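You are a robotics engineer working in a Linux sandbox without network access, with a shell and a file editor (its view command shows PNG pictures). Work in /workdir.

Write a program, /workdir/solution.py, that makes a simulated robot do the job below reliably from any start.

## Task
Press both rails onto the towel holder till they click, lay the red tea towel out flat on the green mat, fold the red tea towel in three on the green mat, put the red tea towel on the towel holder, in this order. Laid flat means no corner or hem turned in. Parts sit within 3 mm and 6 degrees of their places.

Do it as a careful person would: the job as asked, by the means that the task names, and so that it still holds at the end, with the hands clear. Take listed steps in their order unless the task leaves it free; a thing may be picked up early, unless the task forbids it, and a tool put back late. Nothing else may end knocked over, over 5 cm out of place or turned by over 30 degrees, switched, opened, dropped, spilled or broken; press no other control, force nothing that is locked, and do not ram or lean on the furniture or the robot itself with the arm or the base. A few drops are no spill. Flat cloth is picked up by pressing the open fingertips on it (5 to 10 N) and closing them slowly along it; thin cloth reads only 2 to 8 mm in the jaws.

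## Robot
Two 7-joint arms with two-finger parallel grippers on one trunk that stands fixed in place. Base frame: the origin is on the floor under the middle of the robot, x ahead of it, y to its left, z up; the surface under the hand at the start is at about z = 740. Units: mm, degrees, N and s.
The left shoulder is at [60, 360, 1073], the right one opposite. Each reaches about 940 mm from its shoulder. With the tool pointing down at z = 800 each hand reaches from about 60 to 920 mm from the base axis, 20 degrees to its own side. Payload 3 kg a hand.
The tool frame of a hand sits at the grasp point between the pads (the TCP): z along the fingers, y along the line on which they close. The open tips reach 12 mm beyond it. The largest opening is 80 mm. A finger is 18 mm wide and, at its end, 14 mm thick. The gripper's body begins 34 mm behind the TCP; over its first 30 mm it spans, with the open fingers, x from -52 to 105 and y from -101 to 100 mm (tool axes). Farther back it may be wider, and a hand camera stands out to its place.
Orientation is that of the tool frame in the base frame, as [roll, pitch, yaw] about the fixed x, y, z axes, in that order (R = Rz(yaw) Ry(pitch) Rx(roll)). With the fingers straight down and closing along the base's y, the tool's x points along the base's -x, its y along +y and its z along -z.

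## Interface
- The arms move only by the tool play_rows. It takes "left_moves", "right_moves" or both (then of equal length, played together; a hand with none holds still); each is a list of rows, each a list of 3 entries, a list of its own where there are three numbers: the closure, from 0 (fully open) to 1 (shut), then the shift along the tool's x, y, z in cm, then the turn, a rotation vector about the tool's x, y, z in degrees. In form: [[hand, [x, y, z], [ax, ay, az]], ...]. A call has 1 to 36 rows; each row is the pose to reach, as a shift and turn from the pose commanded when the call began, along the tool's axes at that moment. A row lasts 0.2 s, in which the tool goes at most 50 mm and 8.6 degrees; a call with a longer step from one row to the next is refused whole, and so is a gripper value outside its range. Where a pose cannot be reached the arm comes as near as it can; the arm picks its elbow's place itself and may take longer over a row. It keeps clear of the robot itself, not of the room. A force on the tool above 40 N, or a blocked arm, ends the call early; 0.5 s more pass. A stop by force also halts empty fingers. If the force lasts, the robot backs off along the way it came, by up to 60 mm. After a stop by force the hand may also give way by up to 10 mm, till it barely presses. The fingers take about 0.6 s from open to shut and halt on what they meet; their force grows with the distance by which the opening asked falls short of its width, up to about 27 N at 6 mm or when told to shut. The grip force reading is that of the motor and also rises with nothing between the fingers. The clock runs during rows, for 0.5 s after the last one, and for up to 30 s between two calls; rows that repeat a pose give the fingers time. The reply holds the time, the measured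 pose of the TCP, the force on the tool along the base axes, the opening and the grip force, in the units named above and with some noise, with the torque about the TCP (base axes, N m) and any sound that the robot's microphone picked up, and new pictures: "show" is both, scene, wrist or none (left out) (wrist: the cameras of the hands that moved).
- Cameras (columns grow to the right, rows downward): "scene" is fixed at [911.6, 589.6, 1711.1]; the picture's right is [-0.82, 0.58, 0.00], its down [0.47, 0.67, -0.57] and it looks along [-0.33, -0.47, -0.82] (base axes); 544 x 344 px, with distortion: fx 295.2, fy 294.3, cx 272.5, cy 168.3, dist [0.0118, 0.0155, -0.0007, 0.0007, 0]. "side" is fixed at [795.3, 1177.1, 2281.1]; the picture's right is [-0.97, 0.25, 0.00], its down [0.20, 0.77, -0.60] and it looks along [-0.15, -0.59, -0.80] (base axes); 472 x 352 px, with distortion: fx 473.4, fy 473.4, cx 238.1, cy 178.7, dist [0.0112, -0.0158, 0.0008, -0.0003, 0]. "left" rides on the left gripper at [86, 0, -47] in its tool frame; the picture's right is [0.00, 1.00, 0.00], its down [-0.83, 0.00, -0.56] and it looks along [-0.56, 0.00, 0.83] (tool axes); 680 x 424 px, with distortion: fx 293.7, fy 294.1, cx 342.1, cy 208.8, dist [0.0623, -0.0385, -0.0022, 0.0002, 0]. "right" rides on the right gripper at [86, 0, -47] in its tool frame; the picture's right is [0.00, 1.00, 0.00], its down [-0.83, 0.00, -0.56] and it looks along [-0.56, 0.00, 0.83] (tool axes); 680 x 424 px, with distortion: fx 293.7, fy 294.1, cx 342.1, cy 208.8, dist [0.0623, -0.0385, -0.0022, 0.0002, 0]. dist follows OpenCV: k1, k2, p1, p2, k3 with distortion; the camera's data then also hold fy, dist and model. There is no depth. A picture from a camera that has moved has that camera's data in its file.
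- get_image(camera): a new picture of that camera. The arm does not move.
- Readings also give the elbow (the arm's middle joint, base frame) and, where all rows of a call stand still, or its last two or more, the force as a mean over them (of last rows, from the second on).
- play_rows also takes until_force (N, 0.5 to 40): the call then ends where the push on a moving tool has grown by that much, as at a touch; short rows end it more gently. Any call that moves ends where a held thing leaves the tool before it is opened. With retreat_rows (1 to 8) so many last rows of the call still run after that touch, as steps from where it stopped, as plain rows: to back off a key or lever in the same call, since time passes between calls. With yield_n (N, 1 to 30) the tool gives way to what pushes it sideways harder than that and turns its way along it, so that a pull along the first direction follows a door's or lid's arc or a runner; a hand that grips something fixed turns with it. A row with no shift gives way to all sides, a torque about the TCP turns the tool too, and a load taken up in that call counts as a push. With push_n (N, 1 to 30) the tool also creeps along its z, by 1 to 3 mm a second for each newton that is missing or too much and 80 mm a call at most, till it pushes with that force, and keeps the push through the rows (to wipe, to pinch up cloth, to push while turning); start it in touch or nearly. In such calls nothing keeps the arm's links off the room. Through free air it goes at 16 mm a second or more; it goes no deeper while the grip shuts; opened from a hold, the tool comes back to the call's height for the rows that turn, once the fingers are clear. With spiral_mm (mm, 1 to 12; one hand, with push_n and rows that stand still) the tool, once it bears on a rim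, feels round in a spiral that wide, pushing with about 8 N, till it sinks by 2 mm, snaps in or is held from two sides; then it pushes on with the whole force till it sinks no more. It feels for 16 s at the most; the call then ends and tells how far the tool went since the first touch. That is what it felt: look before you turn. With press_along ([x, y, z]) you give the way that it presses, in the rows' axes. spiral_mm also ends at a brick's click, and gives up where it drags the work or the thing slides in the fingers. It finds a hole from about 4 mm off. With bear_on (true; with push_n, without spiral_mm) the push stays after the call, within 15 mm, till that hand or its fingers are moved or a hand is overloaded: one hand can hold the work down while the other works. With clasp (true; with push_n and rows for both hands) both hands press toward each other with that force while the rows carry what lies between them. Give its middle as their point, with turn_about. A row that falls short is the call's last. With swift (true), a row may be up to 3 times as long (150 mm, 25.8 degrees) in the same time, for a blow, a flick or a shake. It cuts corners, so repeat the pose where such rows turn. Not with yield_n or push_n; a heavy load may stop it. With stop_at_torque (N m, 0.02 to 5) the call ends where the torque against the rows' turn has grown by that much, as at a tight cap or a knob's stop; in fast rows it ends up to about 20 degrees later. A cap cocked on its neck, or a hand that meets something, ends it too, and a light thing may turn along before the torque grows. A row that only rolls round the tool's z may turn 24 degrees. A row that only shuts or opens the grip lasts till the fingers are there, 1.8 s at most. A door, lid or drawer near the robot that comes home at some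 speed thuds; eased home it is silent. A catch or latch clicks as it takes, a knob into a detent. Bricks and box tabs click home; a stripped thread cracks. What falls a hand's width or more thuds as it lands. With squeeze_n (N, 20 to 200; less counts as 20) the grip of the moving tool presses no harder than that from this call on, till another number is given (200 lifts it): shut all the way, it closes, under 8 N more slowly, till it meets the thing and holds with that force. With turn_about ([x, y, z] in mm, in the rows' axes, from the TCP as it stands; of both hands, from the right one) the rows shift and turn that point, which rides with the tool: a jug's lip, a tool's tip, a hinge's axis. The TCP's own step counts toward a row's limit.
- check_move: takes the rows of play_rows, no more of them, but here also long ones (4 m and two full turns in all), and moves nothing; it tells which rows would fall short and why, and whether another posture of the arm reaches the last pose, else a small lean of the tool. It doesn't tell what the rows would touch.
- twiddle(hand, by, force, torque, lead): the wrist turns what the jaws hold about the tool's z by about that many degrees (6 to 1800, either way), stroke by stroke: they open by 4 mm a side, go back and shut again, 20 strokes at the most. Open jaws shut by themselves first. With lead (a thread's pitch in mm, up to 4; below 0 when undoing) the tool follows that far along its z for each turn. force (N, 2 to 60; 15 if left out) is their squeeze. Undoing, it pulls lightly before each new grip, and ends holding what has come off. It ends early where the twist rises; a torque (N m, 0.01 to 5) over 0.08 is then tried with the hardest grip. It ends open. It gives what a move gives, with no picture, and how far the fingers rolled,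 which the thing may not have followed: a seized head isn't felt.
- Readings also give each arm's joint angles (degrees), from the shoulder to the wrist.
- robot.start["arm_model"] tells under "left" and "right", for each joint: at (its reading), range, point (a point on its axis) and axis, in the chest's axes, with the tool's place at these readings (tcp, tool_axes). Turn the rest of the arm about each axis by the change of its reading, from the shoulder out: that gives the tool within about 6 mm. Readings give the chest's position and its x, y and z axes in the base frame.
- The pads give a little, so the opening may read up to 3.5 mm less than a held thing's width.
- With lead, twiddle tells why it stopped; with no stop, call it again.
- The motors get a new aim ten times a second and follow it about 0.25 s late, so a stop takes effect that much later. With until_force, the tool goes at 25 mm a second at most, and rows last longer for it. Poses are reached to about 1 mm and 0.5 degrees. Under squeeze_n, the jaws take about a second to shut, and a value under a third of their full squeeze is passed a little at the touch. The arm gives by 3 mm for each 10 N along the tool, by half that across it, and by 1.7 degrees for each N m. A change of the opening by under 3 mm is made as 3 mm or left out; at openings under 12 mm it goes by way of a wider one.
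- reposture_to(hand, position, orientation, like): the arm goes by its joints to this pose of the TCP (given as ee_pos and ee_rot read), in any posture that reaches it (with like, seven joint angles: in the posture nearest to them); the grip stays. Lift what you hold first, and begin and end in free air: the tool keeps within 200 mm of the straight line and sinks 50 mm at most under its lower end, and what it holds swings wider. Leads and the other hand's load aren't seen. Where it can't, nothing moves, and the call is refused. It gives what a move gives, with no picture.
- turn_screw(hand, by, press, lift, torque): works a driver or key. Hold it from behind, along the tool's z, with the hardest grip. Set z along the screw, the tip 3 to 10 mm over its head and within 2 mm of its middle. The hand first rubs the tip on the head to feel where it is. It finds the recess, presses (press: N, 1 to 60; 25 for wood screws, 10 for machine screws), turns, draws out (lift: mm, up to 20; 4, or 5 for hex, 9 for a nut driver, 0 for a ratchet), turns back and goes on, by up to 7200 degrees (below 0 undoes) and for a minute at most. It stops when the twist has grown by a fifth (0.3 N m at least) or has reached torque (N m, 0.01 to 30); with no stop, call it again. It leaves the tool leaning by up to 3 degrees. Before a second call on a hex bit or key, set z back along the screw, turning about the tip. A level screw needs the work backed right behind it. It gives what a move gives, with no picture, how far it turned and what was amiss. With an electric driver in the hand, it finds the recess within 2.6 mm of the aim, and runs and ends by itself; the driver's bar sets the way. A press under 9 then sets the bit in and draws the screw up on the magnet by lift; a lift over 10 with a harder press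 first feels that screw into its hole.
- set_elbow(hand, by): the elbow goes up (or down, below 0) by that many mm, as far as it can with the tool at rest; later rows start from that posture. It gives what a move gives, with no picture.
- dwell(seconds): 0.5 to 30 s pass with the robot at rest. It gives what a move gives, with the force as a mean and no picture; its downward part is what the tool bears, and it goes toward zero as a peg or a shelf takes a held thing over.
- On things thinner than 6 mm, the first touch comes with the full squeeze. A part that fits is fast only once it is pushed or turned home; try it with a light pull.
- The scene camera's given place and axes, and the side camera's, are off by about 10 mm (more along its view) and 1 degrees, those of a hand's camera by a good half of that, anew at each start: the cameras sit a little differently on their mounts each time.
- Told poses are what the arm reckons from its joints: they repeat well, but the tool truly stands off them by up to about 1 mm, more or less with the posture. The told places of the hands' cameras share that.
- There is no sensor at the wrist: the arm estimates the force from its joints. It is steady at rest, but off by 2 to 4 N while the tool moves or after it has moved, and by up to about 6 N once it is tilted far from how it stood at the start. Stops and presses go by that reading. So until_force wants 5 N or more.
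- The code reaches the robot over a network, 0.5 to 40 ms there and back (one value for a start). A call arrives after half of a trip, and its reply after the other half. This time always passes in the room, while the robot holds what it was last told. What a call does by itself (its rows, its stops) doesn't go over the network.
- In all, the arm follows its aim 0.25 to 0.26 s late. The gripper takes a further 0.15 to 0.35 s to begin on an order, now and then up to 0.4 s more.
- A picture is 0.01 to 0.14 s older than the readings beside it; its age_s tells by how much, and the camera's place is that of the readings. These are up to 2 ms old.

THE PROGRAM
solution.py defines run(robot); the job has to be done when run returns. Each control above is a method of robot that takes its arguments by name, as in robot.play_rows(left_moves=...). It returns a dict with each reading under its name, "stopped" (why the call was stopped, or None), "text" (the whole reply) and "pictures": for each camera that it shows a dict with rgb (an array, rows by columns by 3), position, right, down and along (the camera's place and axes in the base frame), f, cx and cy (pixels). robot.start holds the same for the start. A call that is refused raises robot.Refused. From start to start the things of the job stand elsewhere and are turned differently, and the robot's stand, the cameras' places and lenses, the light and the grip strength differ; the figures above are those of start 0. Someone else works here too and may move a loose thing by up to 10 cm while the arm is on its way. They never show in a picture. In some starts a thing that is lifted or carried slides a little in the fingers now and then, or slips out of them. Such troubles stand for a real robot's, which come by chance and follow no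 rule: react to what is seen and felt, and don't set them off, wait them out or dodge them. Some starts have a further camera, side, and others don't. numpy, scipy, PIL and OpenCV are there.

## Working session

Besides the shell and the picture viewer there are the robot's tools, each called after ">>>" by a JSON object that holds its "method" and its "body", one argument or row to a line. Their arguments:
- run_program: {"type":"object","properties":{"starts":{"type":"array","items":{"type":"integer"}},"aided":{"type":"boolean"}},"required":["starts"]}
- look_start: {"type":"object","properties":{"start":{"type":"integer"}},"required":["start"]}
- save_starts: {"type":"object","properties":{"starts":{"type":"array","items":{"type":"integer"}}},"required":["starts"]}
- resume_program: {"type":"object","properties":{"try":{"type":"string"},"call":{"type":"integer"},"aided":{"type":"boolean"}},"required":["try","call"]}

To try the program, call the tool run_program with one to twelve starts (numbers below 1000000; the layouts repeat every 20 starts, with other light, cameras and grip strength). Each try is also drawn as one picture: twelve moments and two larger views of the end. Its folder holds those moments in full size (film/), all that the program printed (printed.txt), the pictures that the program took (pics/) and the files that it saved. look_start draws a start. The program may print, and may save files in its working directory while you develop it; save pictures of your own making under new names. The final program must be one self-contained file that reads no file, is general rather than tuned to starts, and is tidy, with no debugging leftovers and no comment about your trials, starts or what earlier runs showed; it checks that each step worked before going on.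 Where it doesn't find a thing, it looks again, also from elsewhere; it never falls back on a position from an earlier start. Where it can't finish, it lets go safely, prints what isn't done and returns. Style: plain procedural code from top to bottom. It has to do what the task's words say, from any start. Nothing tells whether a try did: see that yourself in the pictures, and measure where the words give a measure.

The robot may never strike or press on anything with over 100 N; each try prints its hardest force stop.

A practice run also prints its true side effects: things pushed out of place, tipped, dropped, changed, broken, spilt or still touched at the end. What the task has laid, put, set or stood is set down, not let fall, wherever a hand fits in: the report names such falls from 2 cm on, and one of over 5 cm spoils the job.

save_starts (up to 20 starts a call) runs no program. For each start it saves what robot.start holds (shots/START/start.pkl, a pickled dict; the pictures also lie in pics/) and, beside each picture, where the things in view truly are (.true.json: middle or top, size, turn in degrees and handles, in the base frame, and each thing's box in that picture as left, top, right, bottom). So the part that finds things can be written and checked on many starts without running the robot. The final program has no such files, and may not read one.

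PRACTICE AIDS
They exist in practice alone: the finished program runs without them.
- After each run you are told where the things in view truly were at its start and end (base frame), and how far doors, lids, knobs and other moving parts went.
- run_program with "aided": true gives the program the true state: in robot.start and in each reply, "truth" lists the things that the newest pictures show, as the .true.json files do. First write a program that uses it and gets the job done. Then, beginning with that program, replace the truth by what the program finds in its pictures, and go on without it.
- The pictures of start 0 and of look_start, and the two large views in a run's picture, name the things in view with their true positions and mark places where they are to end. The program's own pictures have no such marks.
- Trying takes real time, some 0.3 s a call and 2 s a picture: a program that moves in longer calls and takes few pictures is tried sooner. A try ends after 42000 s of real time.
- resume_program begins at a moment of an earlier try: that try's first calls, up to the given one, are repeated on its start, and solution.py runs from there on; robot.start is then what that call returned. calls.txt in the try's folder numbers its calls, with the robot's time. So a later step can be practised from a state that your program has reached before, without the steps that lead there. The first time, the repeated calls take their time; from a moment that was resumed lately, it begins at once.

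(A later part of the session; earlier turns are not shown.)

```bash
mkdir -p /workdir/dev; cd /workdir; cat > dev/base.py <<'EOF'
import time, pickle
import numpy as np, cv2
from scipy.spatial.transform import Rotation as Rot

S = {}
def note(r):
    S['r'] = r
    return r
def pose(h):
    r = S['r']
    return np.array(r[h+'_ee_pos'], float), Rot.from_euler('xyz', r[h+'_ee_rot'], degrees=True).as_matrix()
def down(yaw=0.0, pitch=0.0, roll=0.0):
    """fingers down, camera looking toward yaw; pitch>0 tips the fingers back under the camera"""
    return (Rot.from_euler('z', yaw, degrees=True) * Rot.from_euler('y', pitch, degrees=True) * Rot.from_euler('x', roll, degrees=True)).as_matrix() @ np.diag([-1., 1., -1.])
G = {'left': 0.0, 'right': 0.0}
def rows_for(h, way):
    p0, R0 = pose(h)
    return [[float(g), list(R0.T @ (p - p0) / 10), list(Rot.from_matrix(R0.T @ R).as_rotvec(degrees=True))] for p, R, g in way]
def line(p0, R0, p1, R1, n, g):
    rv = Rot.from_matrix(R0.T @ R1).as_rotvec()
    return [(p0 + (p1 - p0) * t, R0 @ Rot.from_rotvec(rv * t).as_matrix(), g) for t in np.arange(1, n + 1) / n]
def move(robot, step=40, turn=8, hold=0, **kw):
    goals = {h: kw.pop(h) for h in ('left', 'right') if h in kw}
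    n = 1
    for h, g in goals.items():
        p0, R0 = pose(h)
        n = max(n, int(np.ceil(np.linalg.norm(np.array(g[0]) - p0) / step)), int(np.ceil(np.degrees(Rot.from_matrix(R0.T @ g[1]).magnitude()) / turn)))
    ways = {}
    for h, g in goals.items():
        if len(g) > 2: G[h] = g[2]
        ways[h] = line(*pose(h), np.array(g[0], float), g[1], n, G[h])
        ways[h] += [ways[h][-1]] * hold
    return play(robot, ways, **kw)
def play(robot, ways, **kw):
    n = len(next(iter(ways.values())))
    for i in range(0, n, 36):
        t = time.time()
        r = note(robot.play_rows(**{h + '_moves': rows_for(h, w[i:i + 36]) for h, w in ways.items()}, **kw))
        if S.get('verbose'): print('t=%.1f wall %.1f' % (r['time_s'], time.time() - t), [(h, r[h+'_ee_pos'], r[h+'_contact_force'], r[h+'_width']) for h in ways], r['stopped'] or '')
        if r['stopped']: break
    return r
def snap(robot, cam, name=None):
    r = robot.get_image(camera=cam)
    pic = r['pictures'][cam]
    if name:
        pickle.dump(dict(pic=pic, truth=r.get('truth'), state={k: v for k, v in S['r'].items() if k not in ('pictures', 'arm_model')}), open(name + '.pkl', 'wb'))
    return r
def thing(r, name):
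    t = r['truth']
    if isinstance(t, dict): t = t['things']
    return [x for x in t if x['name'] == name]
EOF
cat dev/base.py > solution.py; cat >> solution.py <<'EOF'
def run(robot):
    import os
    print(os.getcwd(), os.listdir('.'), [a for a in dir(robot) if a[0]!='_'])
    note(robot.start); S['verbose']=1
    print(robot.start['truth'])
    H = thing(robot.start, 'towel holder')[0]; T = thing(robot.start, 'red tea towel')[0]
    c = np.array(H['centre']); t = np.array(T['centre'])
    r = move(robot, right=(c + [-80, 0, 280], down(0, 30)), left=(t + [-80, 0, 280], down(0, 30)))
    print(r['text'])
    t0=time.time()
    r = snap(robot, 'right', 'a'); print(r.keys(), r['text']); snap(robot, 'left', 'b'); print('pics', time.time()-t0)
    yaw = (H['yaw'] + 180) % 180 - 90
    d = np.array([np.cos(np.radians(yaw)), np.sin(np.radians(yaw)), 0])
    move(robot, right=(c - 80*d + [0, 0, 120], down(yaw, 20)), left=(t + [-60, 0, 140], down(0, 20)))
    snap(robot, 'right', 'c'); snap(robot, 'left', 'd')
    move(robot, right=(c - 30*d + [0, 0, 90], down(yaw-60, 0)))
    snap(robot, 'right', 'e')
EOF
```

```text
(no output)
```

>>> {"method": "run_program", "body": {
  "starts": [0],
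  "aided": true
}}

```text
start 0: the program ran to its end; ended at 6 s after 8 calls; force stops 0; side effects: none; picture: runs/002_start0/film.png
truly, at the start (base frame, mm): towel holder middle [476.0, -335.0, 754.0], turned 130.0 degrees; side rail middle [453.0, -307.0, 778.0], turned 130.0 degrees; side rail middle [499.0, -363.0, 778.0], turned 130.0 degrees; red tea towel middle [442.0, 367.0, 762.0], its own corners [[473.0, 348.0, 741.0], [506.0, 261.0, 742.0], [362.0, 409.0, 741.0], [508.0, 469.0, 742.0]], 21% lying open; green mat top [470.0, -5.0, 740.0], turned -90.0 degrees; towel holder top [476.0, -335.0, 754.0], turned 130.0 degrees
truly, at the end (base frame, mm): towel holder middle [476.0, -335.0, 754.0], turned 130.0 degrees; side rail middle [453.0, -307.0, 778.0], turned 130.0 degrees; side rail middle [499.0, -363.0, 778.0], turned 130.0 degrees; red tea towel middle [442.0, 367.0, 762.0], its own corners [[473.0, 348.0, 741.0], [506.0, 261.0, 742.0], [362.0, 409.0, 741.0], [508.0, 469.0, 742.0]], 21% lying open; green mat top [470.0, -5.0, 740.0], turned -90.0 degrees; towel holder top [476.0, -335.0, 754.0], turned 130.0 degrees
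/workdir/runs/002_start0 ['.link', 'solution.py', 'printed.txt', 'pics'] ['Refused', 'start']
[{'name': 'towel holder', 'centre': [476.0, -335.0, 754.0], 'size': [220.0, 310.0, 28.0], 'yaw': 130.0, 'tilt': 0, 'foot_top_z': [740.0, 768.0]}, {'name': 'side rail', 'centre': [453.0, -307.0, 778.0], 'size': [18.0, 220.0, 48.0], 'yaw': 130.0, 'tilt': 0, 'foot_top_z': [754.0, 802.0]}, {'name': 'side rail', 'centre': [499.0, -363.0, 778.0], 'size': [18.0, 220.0, 48.0], 'yaw': 130.0, 'tilt': 0, 'foot_top_z': [754.0, 802.0]}, {'name': 'red tea towel', 'centre': [442.0, 367.0, 762.0], 'corners': [[380.0, 301.0, 771.0], [506.0, 261.0, 742.0], [508.0, 469.0, 742.0], [438.0, 480.0, 743.0]], 'top_z': 813.0, 'own_corners': [[473.0, 348.0, 741.0], [506.0, 261.0, 742.0], [362.0, 409.0, 741.0], [508.0, 469.0, 742.0]], 'lies_open': 0.21}, {'name': 'green mat', 'top': [470.0, -5.0, 740.0], 'size': [510.0, 340.0], 'yaw': -90.0}, {'name': 'towel holder', 'top': [476.0, -335.0, 754.0], 'size': [180.0, 310.0], 'yaw': 130.0}]
t=1.8 wall 4.9 [('left', [361.9, 367.2, 1042.5], [3.6, 2.1, 0.3], 79.9), ('right', [396.0, -334.9, 1034.2], [-0.9, -1.4, 0.5], 79.9)] 
time_s: 1.8
left_ee_pos: [361.9, 367.2, 1042.5]
left_ee_rot: [-179.8, -30.1, 179.8]
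left_contact_force: [3.6, 2.1, 0.3]
left_wrist_torque: [0.02, 0.05, 0.12]
left_width: 79.9
left_grip_force: 0.0
left_joint angles: [0.2, -21.7, -1.2, 143.4, -0.7, 88.4, -0.7]
left_elbow: [20.0, 362.2, 1396.9]
right_ee_pos: [396.0, -334.9, 1034.2]
right_ee_rot: [179.7, -29.8, -179.8]
right_contact_force: [-0.9, -1.4, 0.5]
right_wrist_torque: [0.17, 0.01, 0.0]
right_width: 79.9
right_grip_force: 0.0
right_joint angles: [5.0, -15.1, -1.7, 138.5, 1.5, 86.4, 2.8]
right_elbow: [57.0, -362.9, 1399.9]
left joints allow a turn about the tool's z of: [270.0, -190.0]
right joints allow a turn about the tool's z of: [120.0, -220.0]
chest position: [0.1, 0.2, 1073.1]
chest axes: [[1.0, -0.0001, 0.0], [0.0001, 1.0, -0.0001], [0.0, 0.0001, 1.0]]
dict_keys(['stopped', 'text', 'taken', 'truth', 'pictures']) taken
pics 2.145034074783325
t=3.5 wall 5.1 [('left', [382.2, 367.7, 901.9], [3.5, 0.8, 1.8], 79.9), ('right', [413.9, -387.1, 874.8], [-0.7, 1.1, 0.7], 79.9)] 
t=5.7 wall 5.5 [('right', [453.3, -354.5, 843.0], [-1.6, 0.8, -0.9], 79.9)]
```

```bash
cd /workdir; ls -R runs/002_start0 | head -50; cat runs/002_start0/calls.txt; python3 -c "
import cv2,pickle,numpy as np
ims=[pickle.load(open(f'runs/002_start0/{n}.pkl','rb'))['pic']['rgb'][...,::-1] for n in 'abcde']
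ims.append(ims[0]*0)
cv2.imwrite('/tmp/a.png',np.vstack([np.hstack(ims[i:i+2]) for i in (0,2,4)]))
"
```

```text
runs/002_start0:
a.pkl
b.pkl
c.pkl
calls.txt
d.pkl
e.pkl
film
film.png
pics
printed.txt
solution.py

runs/002_start0/film:
00_0s.png
01_0s.png
02_0s.png
03_6s.png
04_6s.png
05_6s.png
06_6s.png
07_6s.png
08_6s.png
09_6s.png
10_6s.png
11_6s.png

runs/002_start0/pics:
000_left.json
000_left.png
000_right.json
000_right.png
000_scene.json
000_scene.png
000_side.json
000_side.png
002_right.json
002_right.png
003_left.json
003_left.png
005_right.json
005_right.png
006_left.json
006_left.png
009_right.json
009_right.png
1 1.8 s play_rows
2 1.8 s get_image
3 1.8 s get_image
4 3.5 s play_rows
5 3.5 s get_image
6 3.5 s get_image
7 5.7 s play_rows
8 5.7 s get_image
```

View /tmp/a.png

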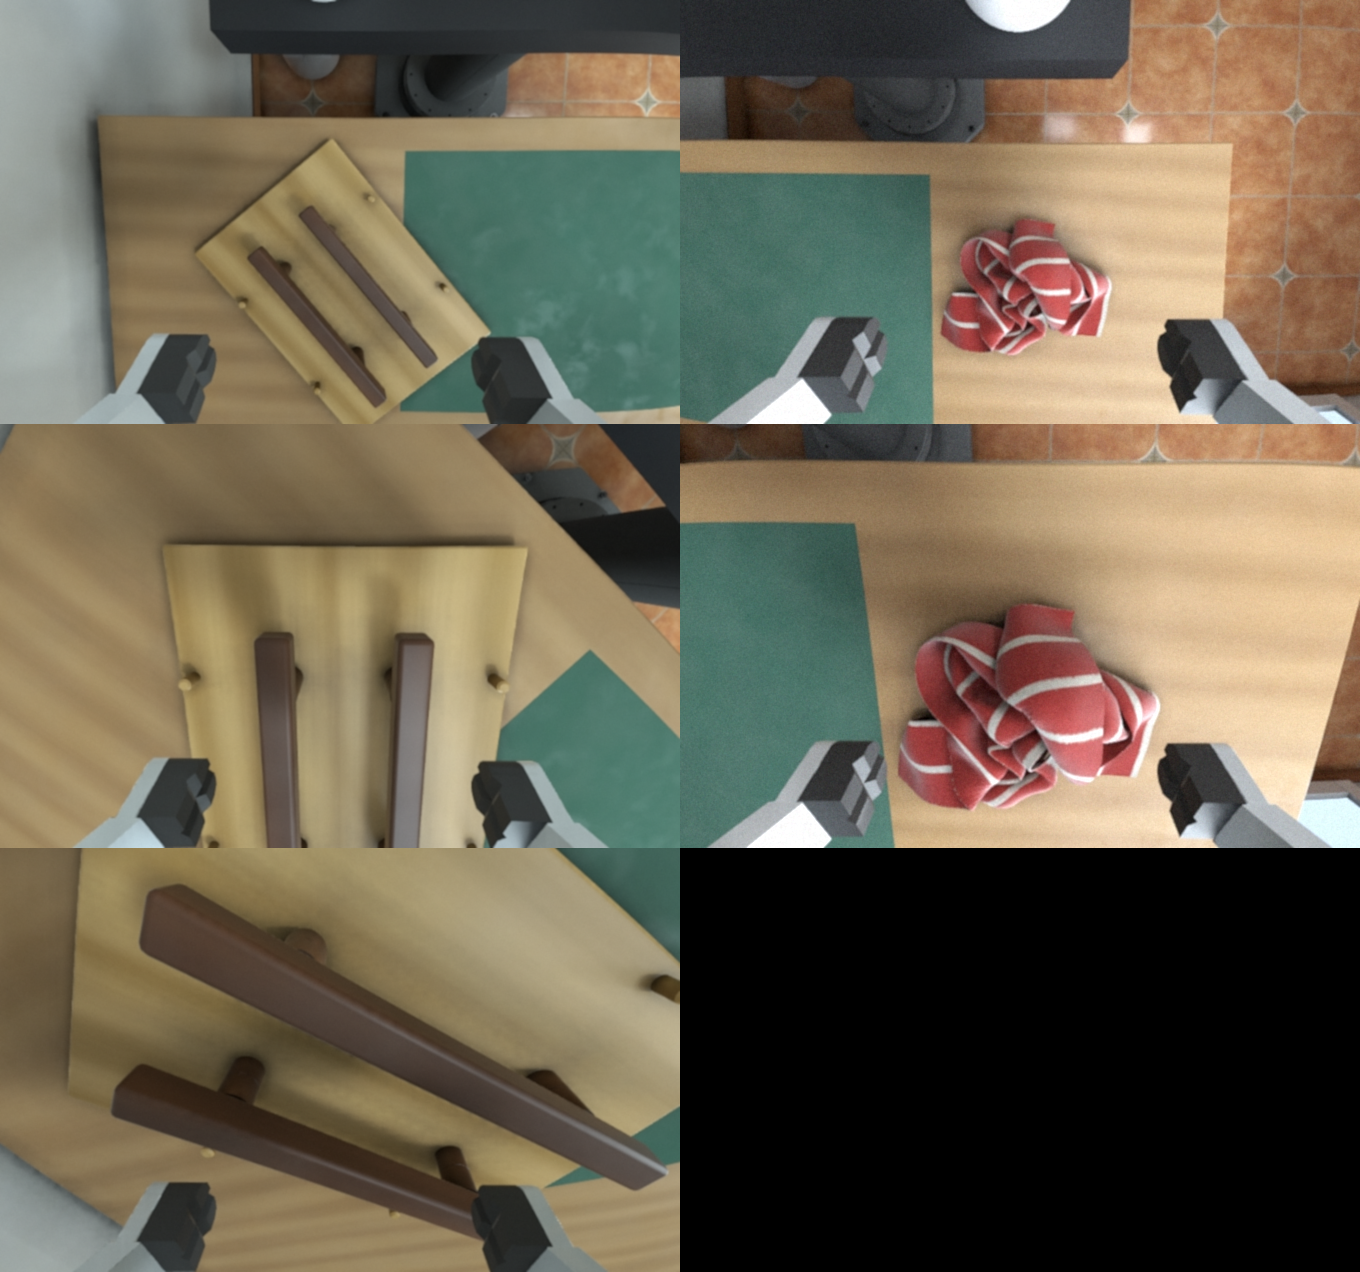

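```bash
cd /workdir; cat >> dev/base.py <<'EOF'
def towel(robot, name=None, cam='scene'):
    r = snap(robot, cam, name)
    T = thing(r, 'red tea towel')
    if T: print(name, 'towel', T[0].get('own_corners'), T[0].get('lies_open'), T[0].get('top_z'))
    return T[0] if T else None
def pinch(robot, h, xy, yaw, width=45, push=7, pitch=0):
    g = 1 - width / 80
    R = down(yaw, pitch)
    move(robot, **{h: ([xy[0], xy[1], 830], R, g)})
    move(robot, **{h: ([xy[0], xy[1], 765], R, g)}, step=30)
    r = move(robot, **{h: ([xy[0], xy[1], 742], R, g)}, step=5, until_force=5)
    p, _ = pose(h)
    n = 8
    r = play(robot, {h: [(p, R, g)] * 2 + [(p, R, g + (1 - g) * (i + 1) / n) for i in range(n)] + [(p, R, 1)] * 2}, push_n=push)
    G[h] = 1
    print('pinched', r[h + '_width'], r[h + '_grip_force'], r[h+'_ee_pos'])
    return r
EOF
cat > dev/mont.py <<'EOF'
import sys, glob, pickle, cv2, numpy as np, os
d = sys.argv[1]; cols = int(sys.argv[2]) if len(sys.argv) > 2 else 3; w = int(sys.argv[3]) if len(sys.argv) > 3 else 560
pat = sys.argv[4:] or ['*']
fs = sorted(set(f for p in pat for f in glob.glob(f'{d}/{p}.pkl')), key=os.path.getmtime)
ims = []
for f in fs:
    im = pickle.load(open(f, 'rb'))['pic']['rgb'][..., ::-1]
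    im = cv2.resize(im, (w, int(w * .63)), interpolation=cv2.INTER_AREA); cv2.putText(im, os.path.basename(f)[:-4], (3, 16), 0, .55, (0, 255, 255), 1); ims.append(im)
while len(ims) % cols: ims.append(ims[0] * 0)
cv2.imwrite('/tmp/a.png', np.vstack([np.hstack(ims[i:i + cols]) for i in range(0, len(ims), cols)]))
EOF
cat dev/base.py > solution.py; cat >> solution.py <<'EOF'
def run(robot):
    note(robot.start); S['verbose']=1
    T = thing(robot.start, 'red tea towel')[0]; M = thing(robot.start, 'green mat')[0]
    C = np.array(T['own_corners']); c = np.array(T['centre']); m = np.array(M['top'])
    move(robot, left=([c[0], c[1]+250, 1000], down(0)))
    d = (c - C[1])[:2]; d /= np.linalg.norm(d)
    pinch(robot, 'right', C[1][:2] + 15*d, np.degrees(np.arctan2(d[1], d[0]))-90)
    snap(robot, 'right', 'a')
    p, R = pose('right')
    move(robot, right=(p+[0,0,60], R), step=20)
    snap(robot, 'right', 'b')
    move(robot, right=([m[0], m[1]+60, 830], down(0)), step=20)
    snap(robot, 'right', 'c')
    T = towel(robot, 'd'); C = np.array(T['own_corners']); c = np.array(T['centre'])
    d = (c - C[3])[:2]; d /= np.linalg.norm(d)
    pinch(robot, 'left', C[3][:2] + 15*d, np.degrees(np.arctan2(d[1], d[0]))+90)
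    snap(robot, 'left', 'e')
    p, R = pose('left')
    move(robot, left=(p+[0,0,60], R), step=20)
    snap(robot, 'left', 'f')
    move(robot, right=([m[0], m[1]-100, 1130], down(0)), left=([m[0], m[1]+200, 1130], down(0)), step=30)
    towel(robot, 'g')
    for k, w in enumerate((340, 380, 400, 420)):
        move(robot, right=([m[0], m[1]+50-w/2, 1130], down(0)), left=([m[0], m[1]+50+w/2, 1130], down(0)), step=10, hold=3)
        towel(robot, 'h%d' % k)
EOF
```

```text
(no output)
```

>>> {"method": "run_program", "body": {
  "starts": [0],
  "aided": true
}}

```text
start 0: the program ran to its end; ended at 38 s after 28 calls; force stops 0; side effects: th towel is still touched; picture: runs/003_start0/film.png
truly, at the start (base frame, mm): towel holder middle [476.0, -335.0, 754.0], turned 130.0 degrees; side rail middle [453.0, -307.0, 778.0], turned 130.0 degrees; side rail middle [499.0, -363.0, 778.0], turned 130.0 degrees; red tea towel middle [442.0, 367.0, 762.0], its own corners [[473.0, 348.0, 741.0], [506.0, 261.0, 742.0], [362.0, 409.0, 741.0], [508.0, 469.0, 742.0]], 21% lying open; green mat top [470.0, -5.0, 740.0], turned -90.0 degrees; towel holder top [476.0, -335.0, 754.0], turned 130.0 degrees
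truly, at the end (base frame, mm): towel holder middle [476.0, -335.0, 754.0], turned 130.0 degrees; side rail middle [453.0, -307.0, 778.0], turned 130.0 degrees; side rail middle [499.0, -363.0, 778.0], turned 130.0 degrees; red tea towel middle [464.0, 252.0, 896.0], its own corners [[559.0, 250.0, 753.0], [503.0, 240.0, 754.0], [531.0, 194.0, 907.0], [461.0, 261.0, 1105.0]], 11% lying open; green mat top [470.0, -5.0, 740.0], turned -90.0 degrees; towel holder top [476.0, -335.0, 754.0], turned 130.0 degrees
ght', [498.2, 274.5, 766.0], [-2.3, 0.1, -0.7], 44.9)] 
t=7.9 wall 12.5 [('right', [498.0, 274.3, 761.3], [-2.6, -0.3, 1.6], 44.9)] stopped in row 3 (right hand): the force on the tool changed by as much as was asked; the commanded pose now lies on the row's line, as far along as the tool got
t=12.8 wall 48.7 [('right', [498.0, 275.6, 759.7], [-1.0, 3.3, 6.3], 0.0)] 
pinched 0.0 20.8 [498.0, 275.6, 759.7]
t=14.0 wall 10.5 [('right', [498.4, 273.5, 814.8], [-2.0, 0.9, -1.5], 0.0)] 
t=16.9 wall 8.3 [('right', [470.0, 55.7, 830.6], [-0.5, 1.4, -1.1], 0.0)] 
d towel [[495.0, 335.0, 741.0], [507.0, 243.0, 753.0], [361.0, 408.0, 741.0], [508.0, 469.0, 742.0]] 0.23 812.0
t=19.1 wall 5.9 [('left', [500.9, 455.3, 830.1], [1.7, 0.3, -0.2], 44.9)] 
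t=20.2 wall 7.1 [('left', [500.3, 455.6, 764.3], [1.6, 0.2, 0.6], 44.9)] 
t=21.6 wall 15.3 [('left', [500.8, 456.3, 754.5], [1.1, 0.5, 2.0], 44.9)] stopped in row 4 (left hand): the force on the tool changed by as much as was asked; the commanded pose now lies on the row's line, as far along as the tool got
t=27.1 wall 58.4 [('left', [501.2, 456.3, 754.4], [-1.5, 0.7, 11.5], 2.6)] 
pinched 2.6 26.9 [501.2, 456.3, 754.4]
t=28.4 wall 15.8 [('left', [500.3, 456.2, 811.6], [0.6, 0.0, -0.3], 2.6)] 
t=31.8 wall 36.3 [('left', [469.8, 194.0, 1129.2], [1.4, 0.5, -0.9], 2.6), ('right', [469.8, -105.4, 1129.6], [-0.3, 1.1, -0.5], 0.0)] 
g towel [[560.0, 281.0, 771.0], [502.0, 236.0, 754.0], [578.0, 149.0, 915.0], [461.0, 200.0, 1104.0]] 0.14 1129.0
t=33.5 wall 17.5 [('left', [470.0, 215.1, 1129.2], [1.8, -1.1, 1.2], 2.6), ('right', [470.5, -124.7, 1130.2], [-1.8, 0.9, -0.9], 0.0)] 
h0 towel [[561.0, 252.0, 753.0], [503.0, 237.0, 753.0], [547.0, 157.0, 909.0], [461.0, 221.0, 1104.0]] 0.13 1129.0
t=35.2 wall 16.7 [('left', [470.1, 235.1, 1130.7], [1.6, 0.5, 0.3], 2.6), ('right', [469.7, -145.2, 1130.2], [-0.8, 1.4, -0.3], 0.0)] 
h1 towel [[561.0, 250.0, 753.0], [503.0, 238.0, 755.0], [571.0, 204.0, 912.0], [461.0, 241.0, 1105.0]] 0.13 1131.0
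t=36.6 wall 12.8 [('left', [469.6, 244.6, 1129.8], [1.4, 0.8, 0.8], 2.6), ('right', [469.7, -155.5, 1129.8], [-0.7, 2.4, -1.7], 0.0)] 
h2 towel [[560.0, 250.0, 753.0], [503.0, 239.0, 755.0], [570.0, 205.0, 912.0], [460.0, 250.0, 1104.0]] 0.12 1130.0
t=38.1 wall 14.2 [('left', [469.9, 254.8, 1130.1], [0.0, -1.0, -0.7], 2.6), ('right', [469.8, -164.4, 1130.6], [-0.9, 0.9, -0.2], 0.0)] 
h3 towel [[559.0, 250.0, 753.0], [503.0, 240.0, 754.0], [531.0, 194.0, 907.0], [461.0, 261.0, 1105.0]] 0.11 1130.0
```

```bash
cd /workdir; python3 dev/mont.py runs/003_start0 3 600 '[a-g]' h3; head -8 runs/003_start0/printed.txt
```

```text
t=2.4 wall 6.4 [('left', [442.0, 617.3, 1000.2], [1.6, -0.4, 1.0], 79.9)] 
t=5.7 wall 8.2 [('right', [499.1, 273.5, 829.8], [-1.9, 0.8, -0.5], 44.9)] 
t=6.8 wall 6.2 [('right', [498.2, 274.5, 766.0], [-2.3, 0.1, -0.7], 44.9)] 
t=7.9 wall 12.5 [('right', [498.0, 274.3, 761.3], [-2.6, -0.3, 1.6], 44.9)] stopped in row 3 (right hand): the force on the tool changed by as much as was asked; the commanded pose now lies on the row's line, as far along as the tool got
t=12.8 wall 48.7 [('right', [498.0, 275.6, 759.7], [-1.0, 3.3, 6.3], 0.0)] 
pinched 0.0 20.8 [498.0, 275.6, 759.7]
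t=14.0 wall 10.5 [('right', [498.4, 273.5, 814.8], [-2.0, 0.9, -1.5], 0.0)] 
t=16.9 wall 8.3 [('right', [470.0, 55.7, 830.6], [-0.5, 1.4, -1.1], 0.0)] 
```

View /tmp/a.png

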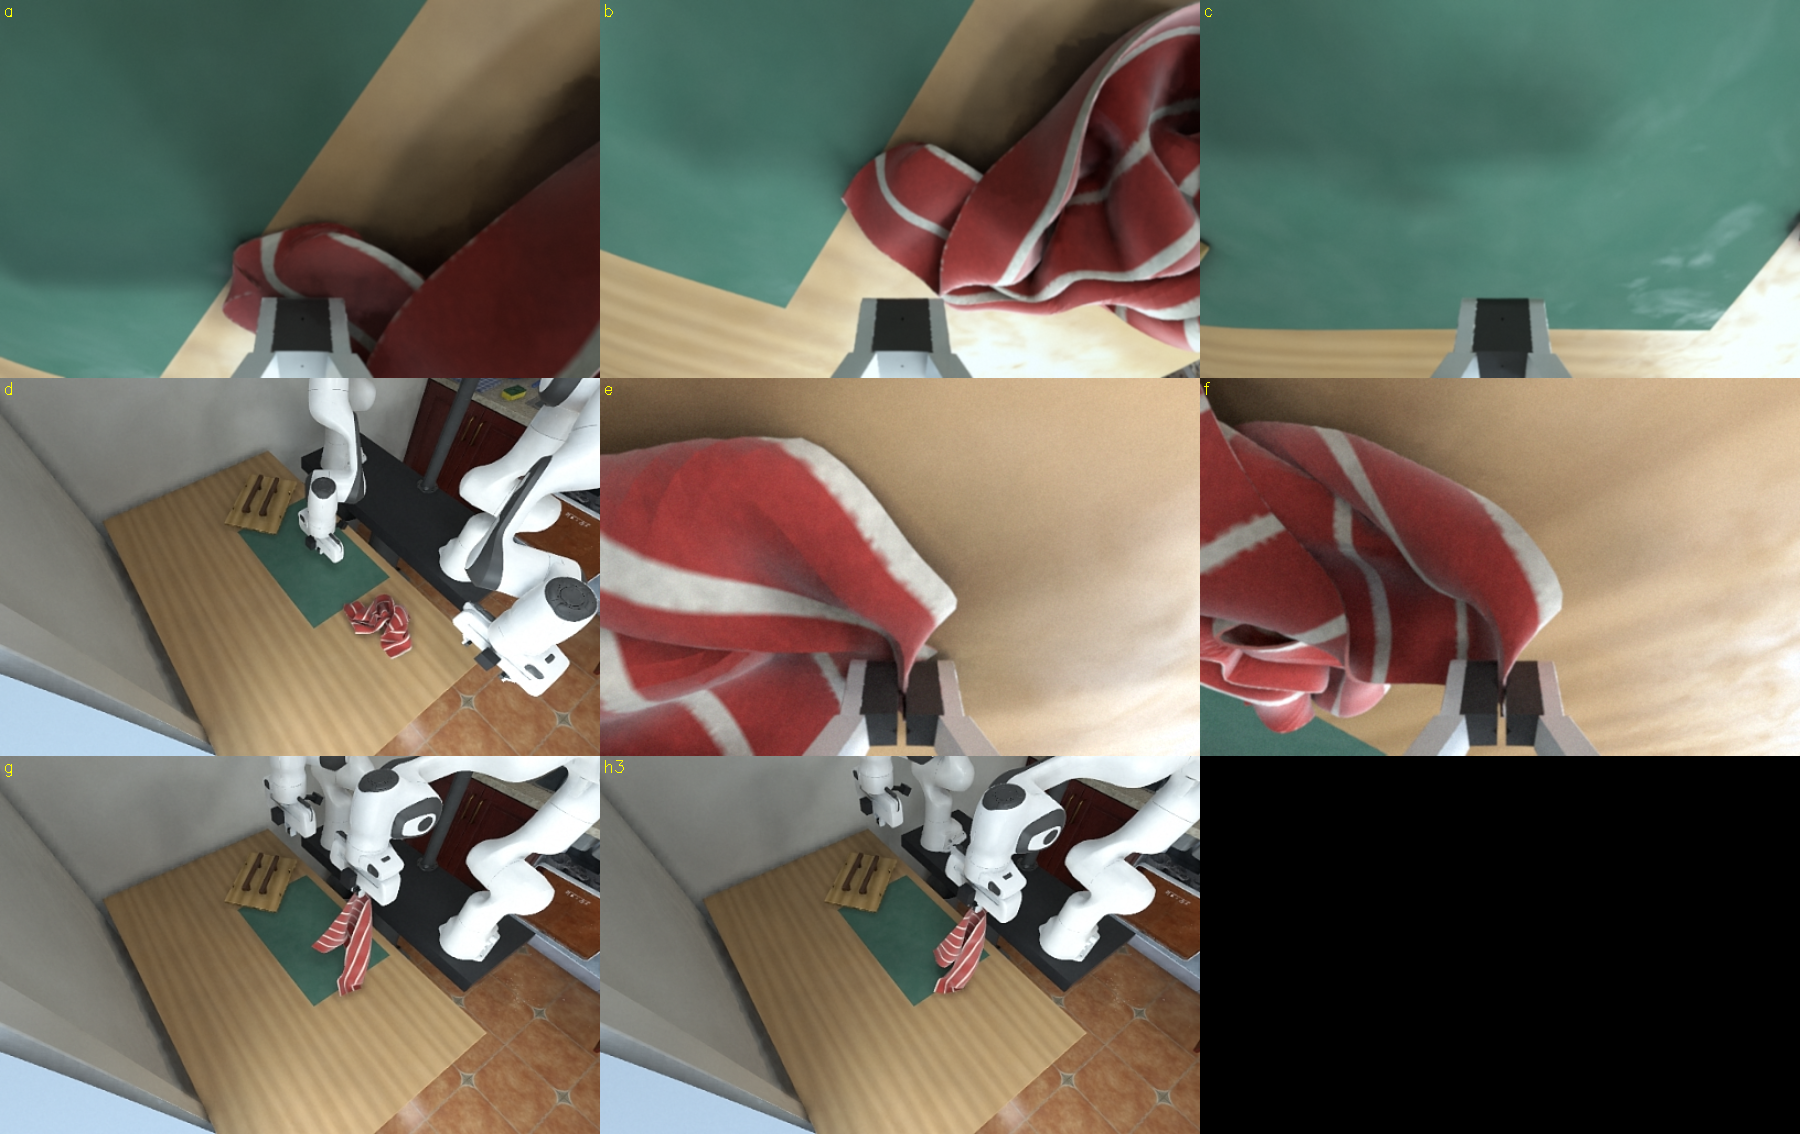

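```bash
cd /workdir; cat >> dev/base.py <<'EOF'
def pinch(robot, h, xy, yaw, width=45, push=8, pitch=0, n=5):
    g = 1 - width / 80
    R = down(yaw, pitch)
    move(robot, **{h: ([xy[0], xy[1], 830], R, g)}, step=48)
    move(robot, **{h: ([xy[0], xy[1], 758], R, g)}, step=25)
    p, _ = pose(h)
    r = play(robot, {h: [(p, R, g)] * 3 + [(p, R, g + (1 - g) * (i + 1) / n) for i in range(n)]}, push_n=push)
    G[h] = 1
    print('pinched', r[h + '_width'], r[h + '_grip_force'], r[h+'_ee_pos'])
    return r
EOF
cat dev/base.py > solution.py; cat >> solution.py <<'EOF'
def run(robot):
    note(robot.start); S['verbose']=1; print(time.time())
    T = thing(robot.start, 'red tea towel')[0]; M = thing(robot.start, 'green mat')[0]
    C = np.array(T['own_corners']); c = np.array(T['centre']); m = np.array(M['top'])
    move(robot, left=([c[0]-80, c[1], 950], down(0,30)), step=48)
    snap(robot, 'left', 'a')
    d = (c - C[3])[:2]; d /= np.linalg.norm(d)
    pinch(robot, 'left', C[3][:2] + 15*d, np.degrees(np.arctan2(d[1], d[0]))+90)
    snap(robot, 'left', 'b')
    p, R = pose('left')
    move(robot, left=(p+[0,0,100], R), step=30)
    move(robot, left=([m[0]+50, m[1]+100, 1330], down(0)), right=([m[0]+50, m[1]-250, 1050], down(90, -50)), step=45, hold=5)
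    towel(robot, 'c'); snap(robot, 'right', 'd')
    robot.dwell(seconds=1.0)
    towel(robot, 'e', 'side')
    move(robot, left=([m[0]+50, m[1]-100+100, 1250], down(0)), right=([m[0]-50, m[1]-300, 1100], down(0, 30)), step=45)
    move(robot, left=([m[0]+50, m[1]+480, 800], down(0)), step=45)
    move(robot, right=([m[0]-50, m[1]+150, 1050], down(0, 30)), step=45)
    towel(robot, 'f', 'right'); print(time.time())
EOF
```

```text
(no output)
```

>>> {"method": "run_program", "body": {
  "starts": [1,2,3,4],
  "aided": true
}}

```text
start 1: the program ran to its end; ended at 29 s after 16 calls; force stops 0; side effects: th towel is still touched; picture: runs/004_start1/film.png
truly, at the start (base frame, mm): towel holder middle [644.0, -203.0, 754.0], turned -129.0 degrees; side rail middle [621.0, -231.0, 778.0], turned -129.0 degrees; side rail middle [666.0, -175.0, 778.0], turned -129.0 degrees; red tea towel middle [497.0, 426.0, 763.0], its own corners [[532.0, 392.0, 741.0], [559.0, 303.0, 766.0], [416.0, 449.0, 741.0], [535.0, 562.0, 741.0]], 25% lying open; green mat top [620.0, 45.0, 740.0], turned -90.0 degrees; towel holder top [644.0, -203.0, 754.0], turned -129.0 degrees
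truly, at the end (base frame, mm): towel holder middle [644.0, -203.0, 754.0], turned -129.0 degrees; side rail middle [621.0, -231.0, 778.0], turned -129.0 degrees; side rail middle [666.0, -175.0, 778.0], turned -129.0 degrees; red tea towel middle [658.0, 335.0, 757.0], its own corners [[624.0, 215.0, 741.0], [636.0, 91.0, 741.0], [598.0, 458.0, 742.0], [649.0, 562.0, 758.0]], 48% lying open; green mat top [620.0, 45.0, 740.0], turned -90.0 degrees; towel holder top [644.0, -203.0, 754.0], turned -129.0 degrees
1798627326.8362079
t=1.4 wall 4.3 [('left', [416.6, 425.5, 950.6], [1.3, 0.6, 1.3], 80.1)] 
t=2.9 wall 4.7 [('left', [529.9, 549.2, 829.4], [0.9, 0.6, 1.4], 45.0)] 
t=4.0 wall 7.1 [('left', [531.7, 547.1, 758.0], [0.2, -0.2, 0.3], 45.0)] 
t=12.1 wall 75.3 [('left', [532.4, 547.3, 754.7], [-1.3, -1.4, 8.4], 1.8)] 
pinched 1.8 31.5 [532.4, 547.3, 754.7]
t=13.5 wall 11.8 [('left', [531.0, 546.5, 851.4], [-0.4, 0.9, -0.4], 1.8)] 
t=17.4 wall 36.9 [('left', [668.2, 149.7, 1323.3], [1.3, 0.0, -1.0], 1.8), ('right', [669.9, -204.6, 1050.2], [-1.8, -2.9, 0.7], 80.1)] 
c towel [[637.0, 145.0, 899.0], [647.0, 115.0, 869.0], [649.0, 219.0, 1196.0], [655.0, 204.0, 1296.0]] 0.1 1334.0
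e towel [[613.0, 181.0, 902.0], [615.0, 120.0, 871.0], [659.0, 211.0, 1196.0], [659.0, 202.0, 1296.0]] 0.1 1334.0
t=22.5 wall 27.2 [('left', [670.2, 44.7, 1250.7], [-0.4, 1.0, 0.0], 1.8), ('right', [569.8, -256.3, 1100.2], [0.2, -1.2, 1.0], 80.1)] 
t=26.1 wall 28.3 [('left', [668.0, 524.5, 799.9], [0.1, 1.5, 1.2], 1.8)] 
t=28.7 wall 19.9 [('right', [568.4, 111.6, 1058.2], [1.0, -2.6, 2.0], 80.1)] 
f towel [[624.0, 215.0, 741.0], [636.0, 91.0, 741.0], [598.0, 458.0, 742.0], [649.0, 562.0, 758.0]] 0.48 810.0
1798627563.428596

start 2: the program ran to its end; ended at 24 s after 16 calls; force stops 0; side effects: th towel is still touched; picture: runs/004_start2/film.png
truly, at the start (base frame, mm): towel holder middle [544.0, -363.0, 754.0], turned 1.0 degrees; side rail middle [580.0, -362.0, 778.0], turned 1.0 degrees; side rail middle [508.0, -364.0, 778.0], turned 1.0 degrees; red tea towel middle [531.0, 269.0, 763.0], its own corners [[555.0, 244.0, 741.0], [612.0, 171.0, 765.0], [433.0, 248.0, 741.0], [553.0, 396.0, 741.0]], 23% lying open; green mat top [570.0, -55.0, 740.0], turned -90.0 degrees; towel holder top [544.0, -363.0, 754.0], turned 1.0 degrees
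truly, at the end (base frame, mm): towel holder middle [544.0, -363.0, 754.0], turned 1.0 degrees; side rail middle [580.0, -362.0, 778.0], turned 1.0 degrees; side rail middle [508.0, -364.0, 778.0], turned 1.0 degrees; red tea towel middle [646.0, 267.0, 755.0], its own corners [[550.0, 139.0, 741.0], [766.0, 56.0, 757.0], [616.0, 288.0, 743.0], [618.0, 425.0, 786.0]], 42% lying open; green mat top [570.0, -55.0, 740.0], turned -90.0 degrees; towel holder top [544.0, -363.0, 754.0], turned 1.0 degrees
1798627322.8702319
t=1.6 wall 4.5 [('left', [451.1, 269.1, 950.0], [-0.4, 1.0, -1.3], 79.9)] 
t=2.9 wall 3.8 [('left', [550.3, 380.9, 830.2], [0.4, -0.4, 0.1], 45.1)] 
t=4.0 wall 8.2 [('left', [551.2, 380.7, 758.3], [-0.1, 0.5, 0.1], 45.1)] 
t=6.3 wall 26.7 [('left', [551.3, 381.0, 755.0], [0.7, -1.0, 7.7], 11.5)] 
pinched 11.5 23.9 [551.3, 381.0, 755.0]
t=7.6 wall 13.3 [('left', [550.7, 381.3, 851.8], [1.1, -1.1, -1.1], 4.3)] 
t=11.3 wall 33.6 [('left', [619.3, 47.2, 1326.5], [0.7, -0.7, -1.3], 4.3), ('right', [620.1, -305.3, 1050.2], [0.0, 0.7, 1.2], 79.9)] 
c towel [[548.0, 43.0, 950.0], [691.0, 30.0, 899.0], [634.0, 11.0, 1179.0], [618.0, 48.0, 1311.0]] 0.11 1343.0
e towel [[557.0, 33.0, 951.0], [673.0, 17.0, 898.0], [634.0, 7.0, 1180.0], [617.0, 49.0, 1311.0]] 0.1 1343.0
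t=16.5 wall 29.1 [('left', [620.0, -53.6, 1249.6], [1.1, -0.1, -1.3], 4.3), ('right', [519.9, -355.1, 1100.0], [-0.6, -1.0, -0.7], 79.9)] 
t=21.1 wall 39.3 [('left', [619.8, 423.7, 800.8], [0.7, -0.7, -1.0], 4.3)] 
t=23.8 wall 23.1 [('right', [520.3, 95.2, 1050.9], [0.1, -1.4, -0.1], 79.9)] 
f towel [[550.0, 139.0, 741.0], [766.0, 56.0, 757.0], [616.0, 288.0, 743.0], [618.0, 425.0, 786.0]] 0.42 818.0
1798627523.4758034

start 3: the program ran to its end; ended at 26 s after 16 calls; force stops 0; side effects: none; picture: runs/004_start3/film.png
truly, at the start (base frame, mm): towel holder middle [451.0, -245.0, 754.0], turned -96.0 degrees; side rail middle [448.0, -280.0, 778.0], turned -96.0 degrees; side rail middle [455.0, -209.0, 778.0], turned -96.0 degrees; red tea towel middle [369.0, 459.0, 761.0], its own corners [[396.0, 440.0, 741.0], [440.0, 370.0, 763.0], [303.0, 479.0, 786.0], [434.0, 582.0, 741.0]], 22% lying open; green mat top [470.0, 45.0, 740.0], turned -90.0 degrees
truly, at the end (base frame, mm): towel holder middle [451.0, -245.0, 754.0], turned -96.0 degrees; side rail middle [448.0, -280.0, 778.0], turned -96.0 degrees; side rail middle [455.0, -209.0, 778.0], turned -96.0 degrees; red tea towel middle [372.0, 465.0, 758.0], its own corners [[396.0, 440.0, 741.0], [440.0, 370.0, 763.0], [310.0, 525.0, 771.0], [440.0, 601.0, 741.0]], 23% lying open; green mat top [470.0, 45.0, 740.0], turned -90.0 degrees; towel holder top [451.0, -245.0, 754.0], turned -96.0 degrees
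1798627324.8784463
t=2.3 wall 7.5 [('left', [288.4, 458.8, 949.5], [0.9, -0.2, -1.5], 80.0)] 
t=4.2 wall 6.3 [('left', [428.5, 568.5, 830.5], [-0.3, 0.3, -0.3], 45.0)] 
t=5.3 wall 6.7 [('left', [426.3, 568.3, 757.5], [-0.7, 0.0, 0.4], 45.0)] 
t=8.4 wall 33.9 [('left', [427.1, 568.7, 754.8], [-0.7, 0.2, 6.6], 0.0)] 
pinched 0.0 19.1 [427.1, 568.7, 754.8]
t=9.8 wall 8.8 [('left', [426.3, 569.1, 852.2], [-1.1, -1.1, 1.0], 0.0)] 
t=14.3 wall 11.3 [('left', [519.2, 147.5, 1332.3], [0.2, -0.2, 0.5], 0.0), ('right', [519.5, -205.0, 1050.3], [-0.6, -1.4, 0.7], 80.0)] 
c towel [[396.0, 440.0, 741.0], [440.0, 370.0, 763.0], [310.0, 525.0, 771.0], [440.0, 601.0, 741.0]] 0.23 799.0
e towel [[396.0, 440.0, 741.0], [440.0, 370.0, 763.0], [310.0, 525.0, 771.0], [440.0, 601.0, 741.0]] 0.23 799.0
t=19.5 wall 7.9 [('left', [520.7, 45.1, 1249.7], [-0.5, 0.5, -0.1], 0.0), ('right', [420.2, -255.4, 1100.1], [-1.0, -1.1, 0.2], 80.0)] 
t=23.1 wall 8.2 [('left', [520.8, 526.6, 801.7], [-0.7, 0.0, 0.0], 0.0)] 
t=25.8 wall 6.2 [('right', [419.8, 195.2, 1049.4], [-0.3, -2.4, 2.2], 80.0)] 
f towel [[396.0, 440.0, 741.0], [440.0, 370.0, 763.0], [310.0, 525.0, 771.0], [440.0, 601.0, 741.0]] 0.23 799.0
1798627434.32102

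start 4: the program ran to its end; ended at 26 s after 16 calls; force stops 0; side effects: th towel is still touched; picture: runs/004_start4/film.png
truly, at the start (base frame, mm): towel holder middle [503.0, -437.0, 754.0], turned 73.0 degrees; side rail middle [514.0, -403.0, 778.0], turned 73.0 degrees; side rail middle [492.0, -471.0, 778.0], turned 73.0 degrees; red tea towel middle [451.0, 271.0, 762.0], its own corners [[490.0, 251.0, 741.0], [549.0, 195.0, 766.0], [346.0, 327.0, 741.0], [422.0, 402.0, 741.0]], 25% lying open; green mat top [470.0, -105.0, 740.0], turned -90.0 degrees; towel holder top [503.0, -437.0, 754.0], turned 73.0 degrees
truly, at the end (base frame, mm): towel holder middle [503.0, -437.0, 754.0], turned 73.0 degrees; side rail middle [514.0, -403.0, 778.0], turned 73.0 degrees; side rail middle [492.0, -471.0, 778.0], turned 73.0 degrees; red tea towel middle [535.0, 179.0, 756.0], its own corners [[553.0, 82.0, 741.0], [561.0, -58.0, 741.0], [489.0, 302.0, 741.0], [524.0, 401.0, 770.0]], 59% lying open; green mat top [470.0, -105.0, 740.0], turned -90.0 degrees
1798627325.9309328
t=1.8 wall 5.8 [('left', [370.0, 271.2, 950.1], [-0.8, 1.2, 3.3], 79.9)] 
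t=3.6 wall 5.3 [('left', [425.5, 386.6, 829.5], [-2.8, -1.6, 1.3], 45.0)] 
t=4.7 wall 7.4 [('left', [425.4, 387.6, 758.4], [-1.7, 0.3, 0.9], 45.0)] 
t=8.3 wall 37.9 [('left', [426.1, 387.0, 754.8], [-1.1, -1.1, 4.2], 3.2)] 
pinched 3.2 4.4 [426.1, 387.0, 754.8]
t=9.6 wall 11.0 [('left', [425.7, 387.3, 851.7], [-1.7, -0.2, 0.3], 2.9)] 
t=13.9 wall 31.2 [('left', [520.8, -5.3, 1329.7], [-0.5, -1.0, -0.1], 2.9), ('right', [519.5, -355.4, 1050.5], [1.9, 4.1, -1.6], 79.9)] 
c towel [[559.0, 94.0, 935.0], [573.0, -52.0, 865.0], [515.0, 46.0, 1165.0], [545.0, 32.0, 1338.0]] 0.13 1341.0
e towel [[559.0, 71.0, 929.0], [580.0, -72.0, 869.0], [514.0, 67.0, 1171.0], [545.0, 32.0, 1337.0]] 0.13 1341.0
t=19.0 wall 23.9 [('left', [520.1, -105.3, 1250.3], [-0.4, 0.4, -1.3], 2.9), ('right', [420.6, -405.0, 1099.9], [0.3, 1.5, -0.7], 79.9)] 
t=22.6 wall 28.1 [('left', [520.9, 375.0, 799.2], [-1.1, -0.9, 0.5], 2.9)] 
t=26.0 wall 24.3 [('right', [419.4, 44.3, 1051.3], [0.7, 1.2, 0.9], 79.9)] 
f towel [[553.0, 82.0, 741.0], [561.0, -58.0, 741.0], [489.0, 302.0, 741.0], [524.0, 401.0, 770.0]] 0.59 809.0
1798627519.3428206
```

```bash
cd /workdir; cat > dev/mont2.py <<'EOF'
# usage: mont2.py runprefix width name1 name2 ...   (one row a start)
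import sys, glob, pickle, cv2, numpy as np, os, re
w = int(sys.argv[2]); rows = []
ds = sorted([d for p in sys.argv[1].split(',') for d in glob.glob(f'runs/{p}*')], key=lambda d: (d.split('_')[0], int(re.findall(r'start(\d+)', d)[0])))
cells = []
for d in ds:
    for n in sys.argv[3:]:
        f = f'{d}/{n}.pkl'
        if os.path.exists(f): im = pickle.load(open(f, 'rb'))['pic']['rgb'][..., ::-1]
        elif os.path.exists(f'{d}/{n}.png'): im = cv2.imread(f'{d}/{n}.png')
        else: im = np.zeros((63, 100, 3), np.uint8)
        s = min(w / im.shape[1], w * .63 / im.shape[0]); im = cv2.resize(im, None, fx=s, fy=s, interpolation=cv2.INTER_AREA)
        c = np.zeros((int(w * .63) + 1, w + 1, 3), np.uint8); c[:im.shape[0], :im.shape[1]] = im
        cv2.putText(c, d.split('start')[1] + ' ' + n, (3, 16), 0, .55, (0, 255, 255), 1); cells.append(c)
k = len(sys.argv) - 3; cols = k * max(1, 1850 // (w * k))
while len(cells) % cols: cells.append(cells[0] * 0)
cv2.imwrite('/tmp/a.png', np.vstack([np.hstack(cells[i:i + cols]) for i in range(0, len(cells), cols)]))
EOF
python3 dev/mont2.py 004 450 a b d f
```

```text
(no output)
```

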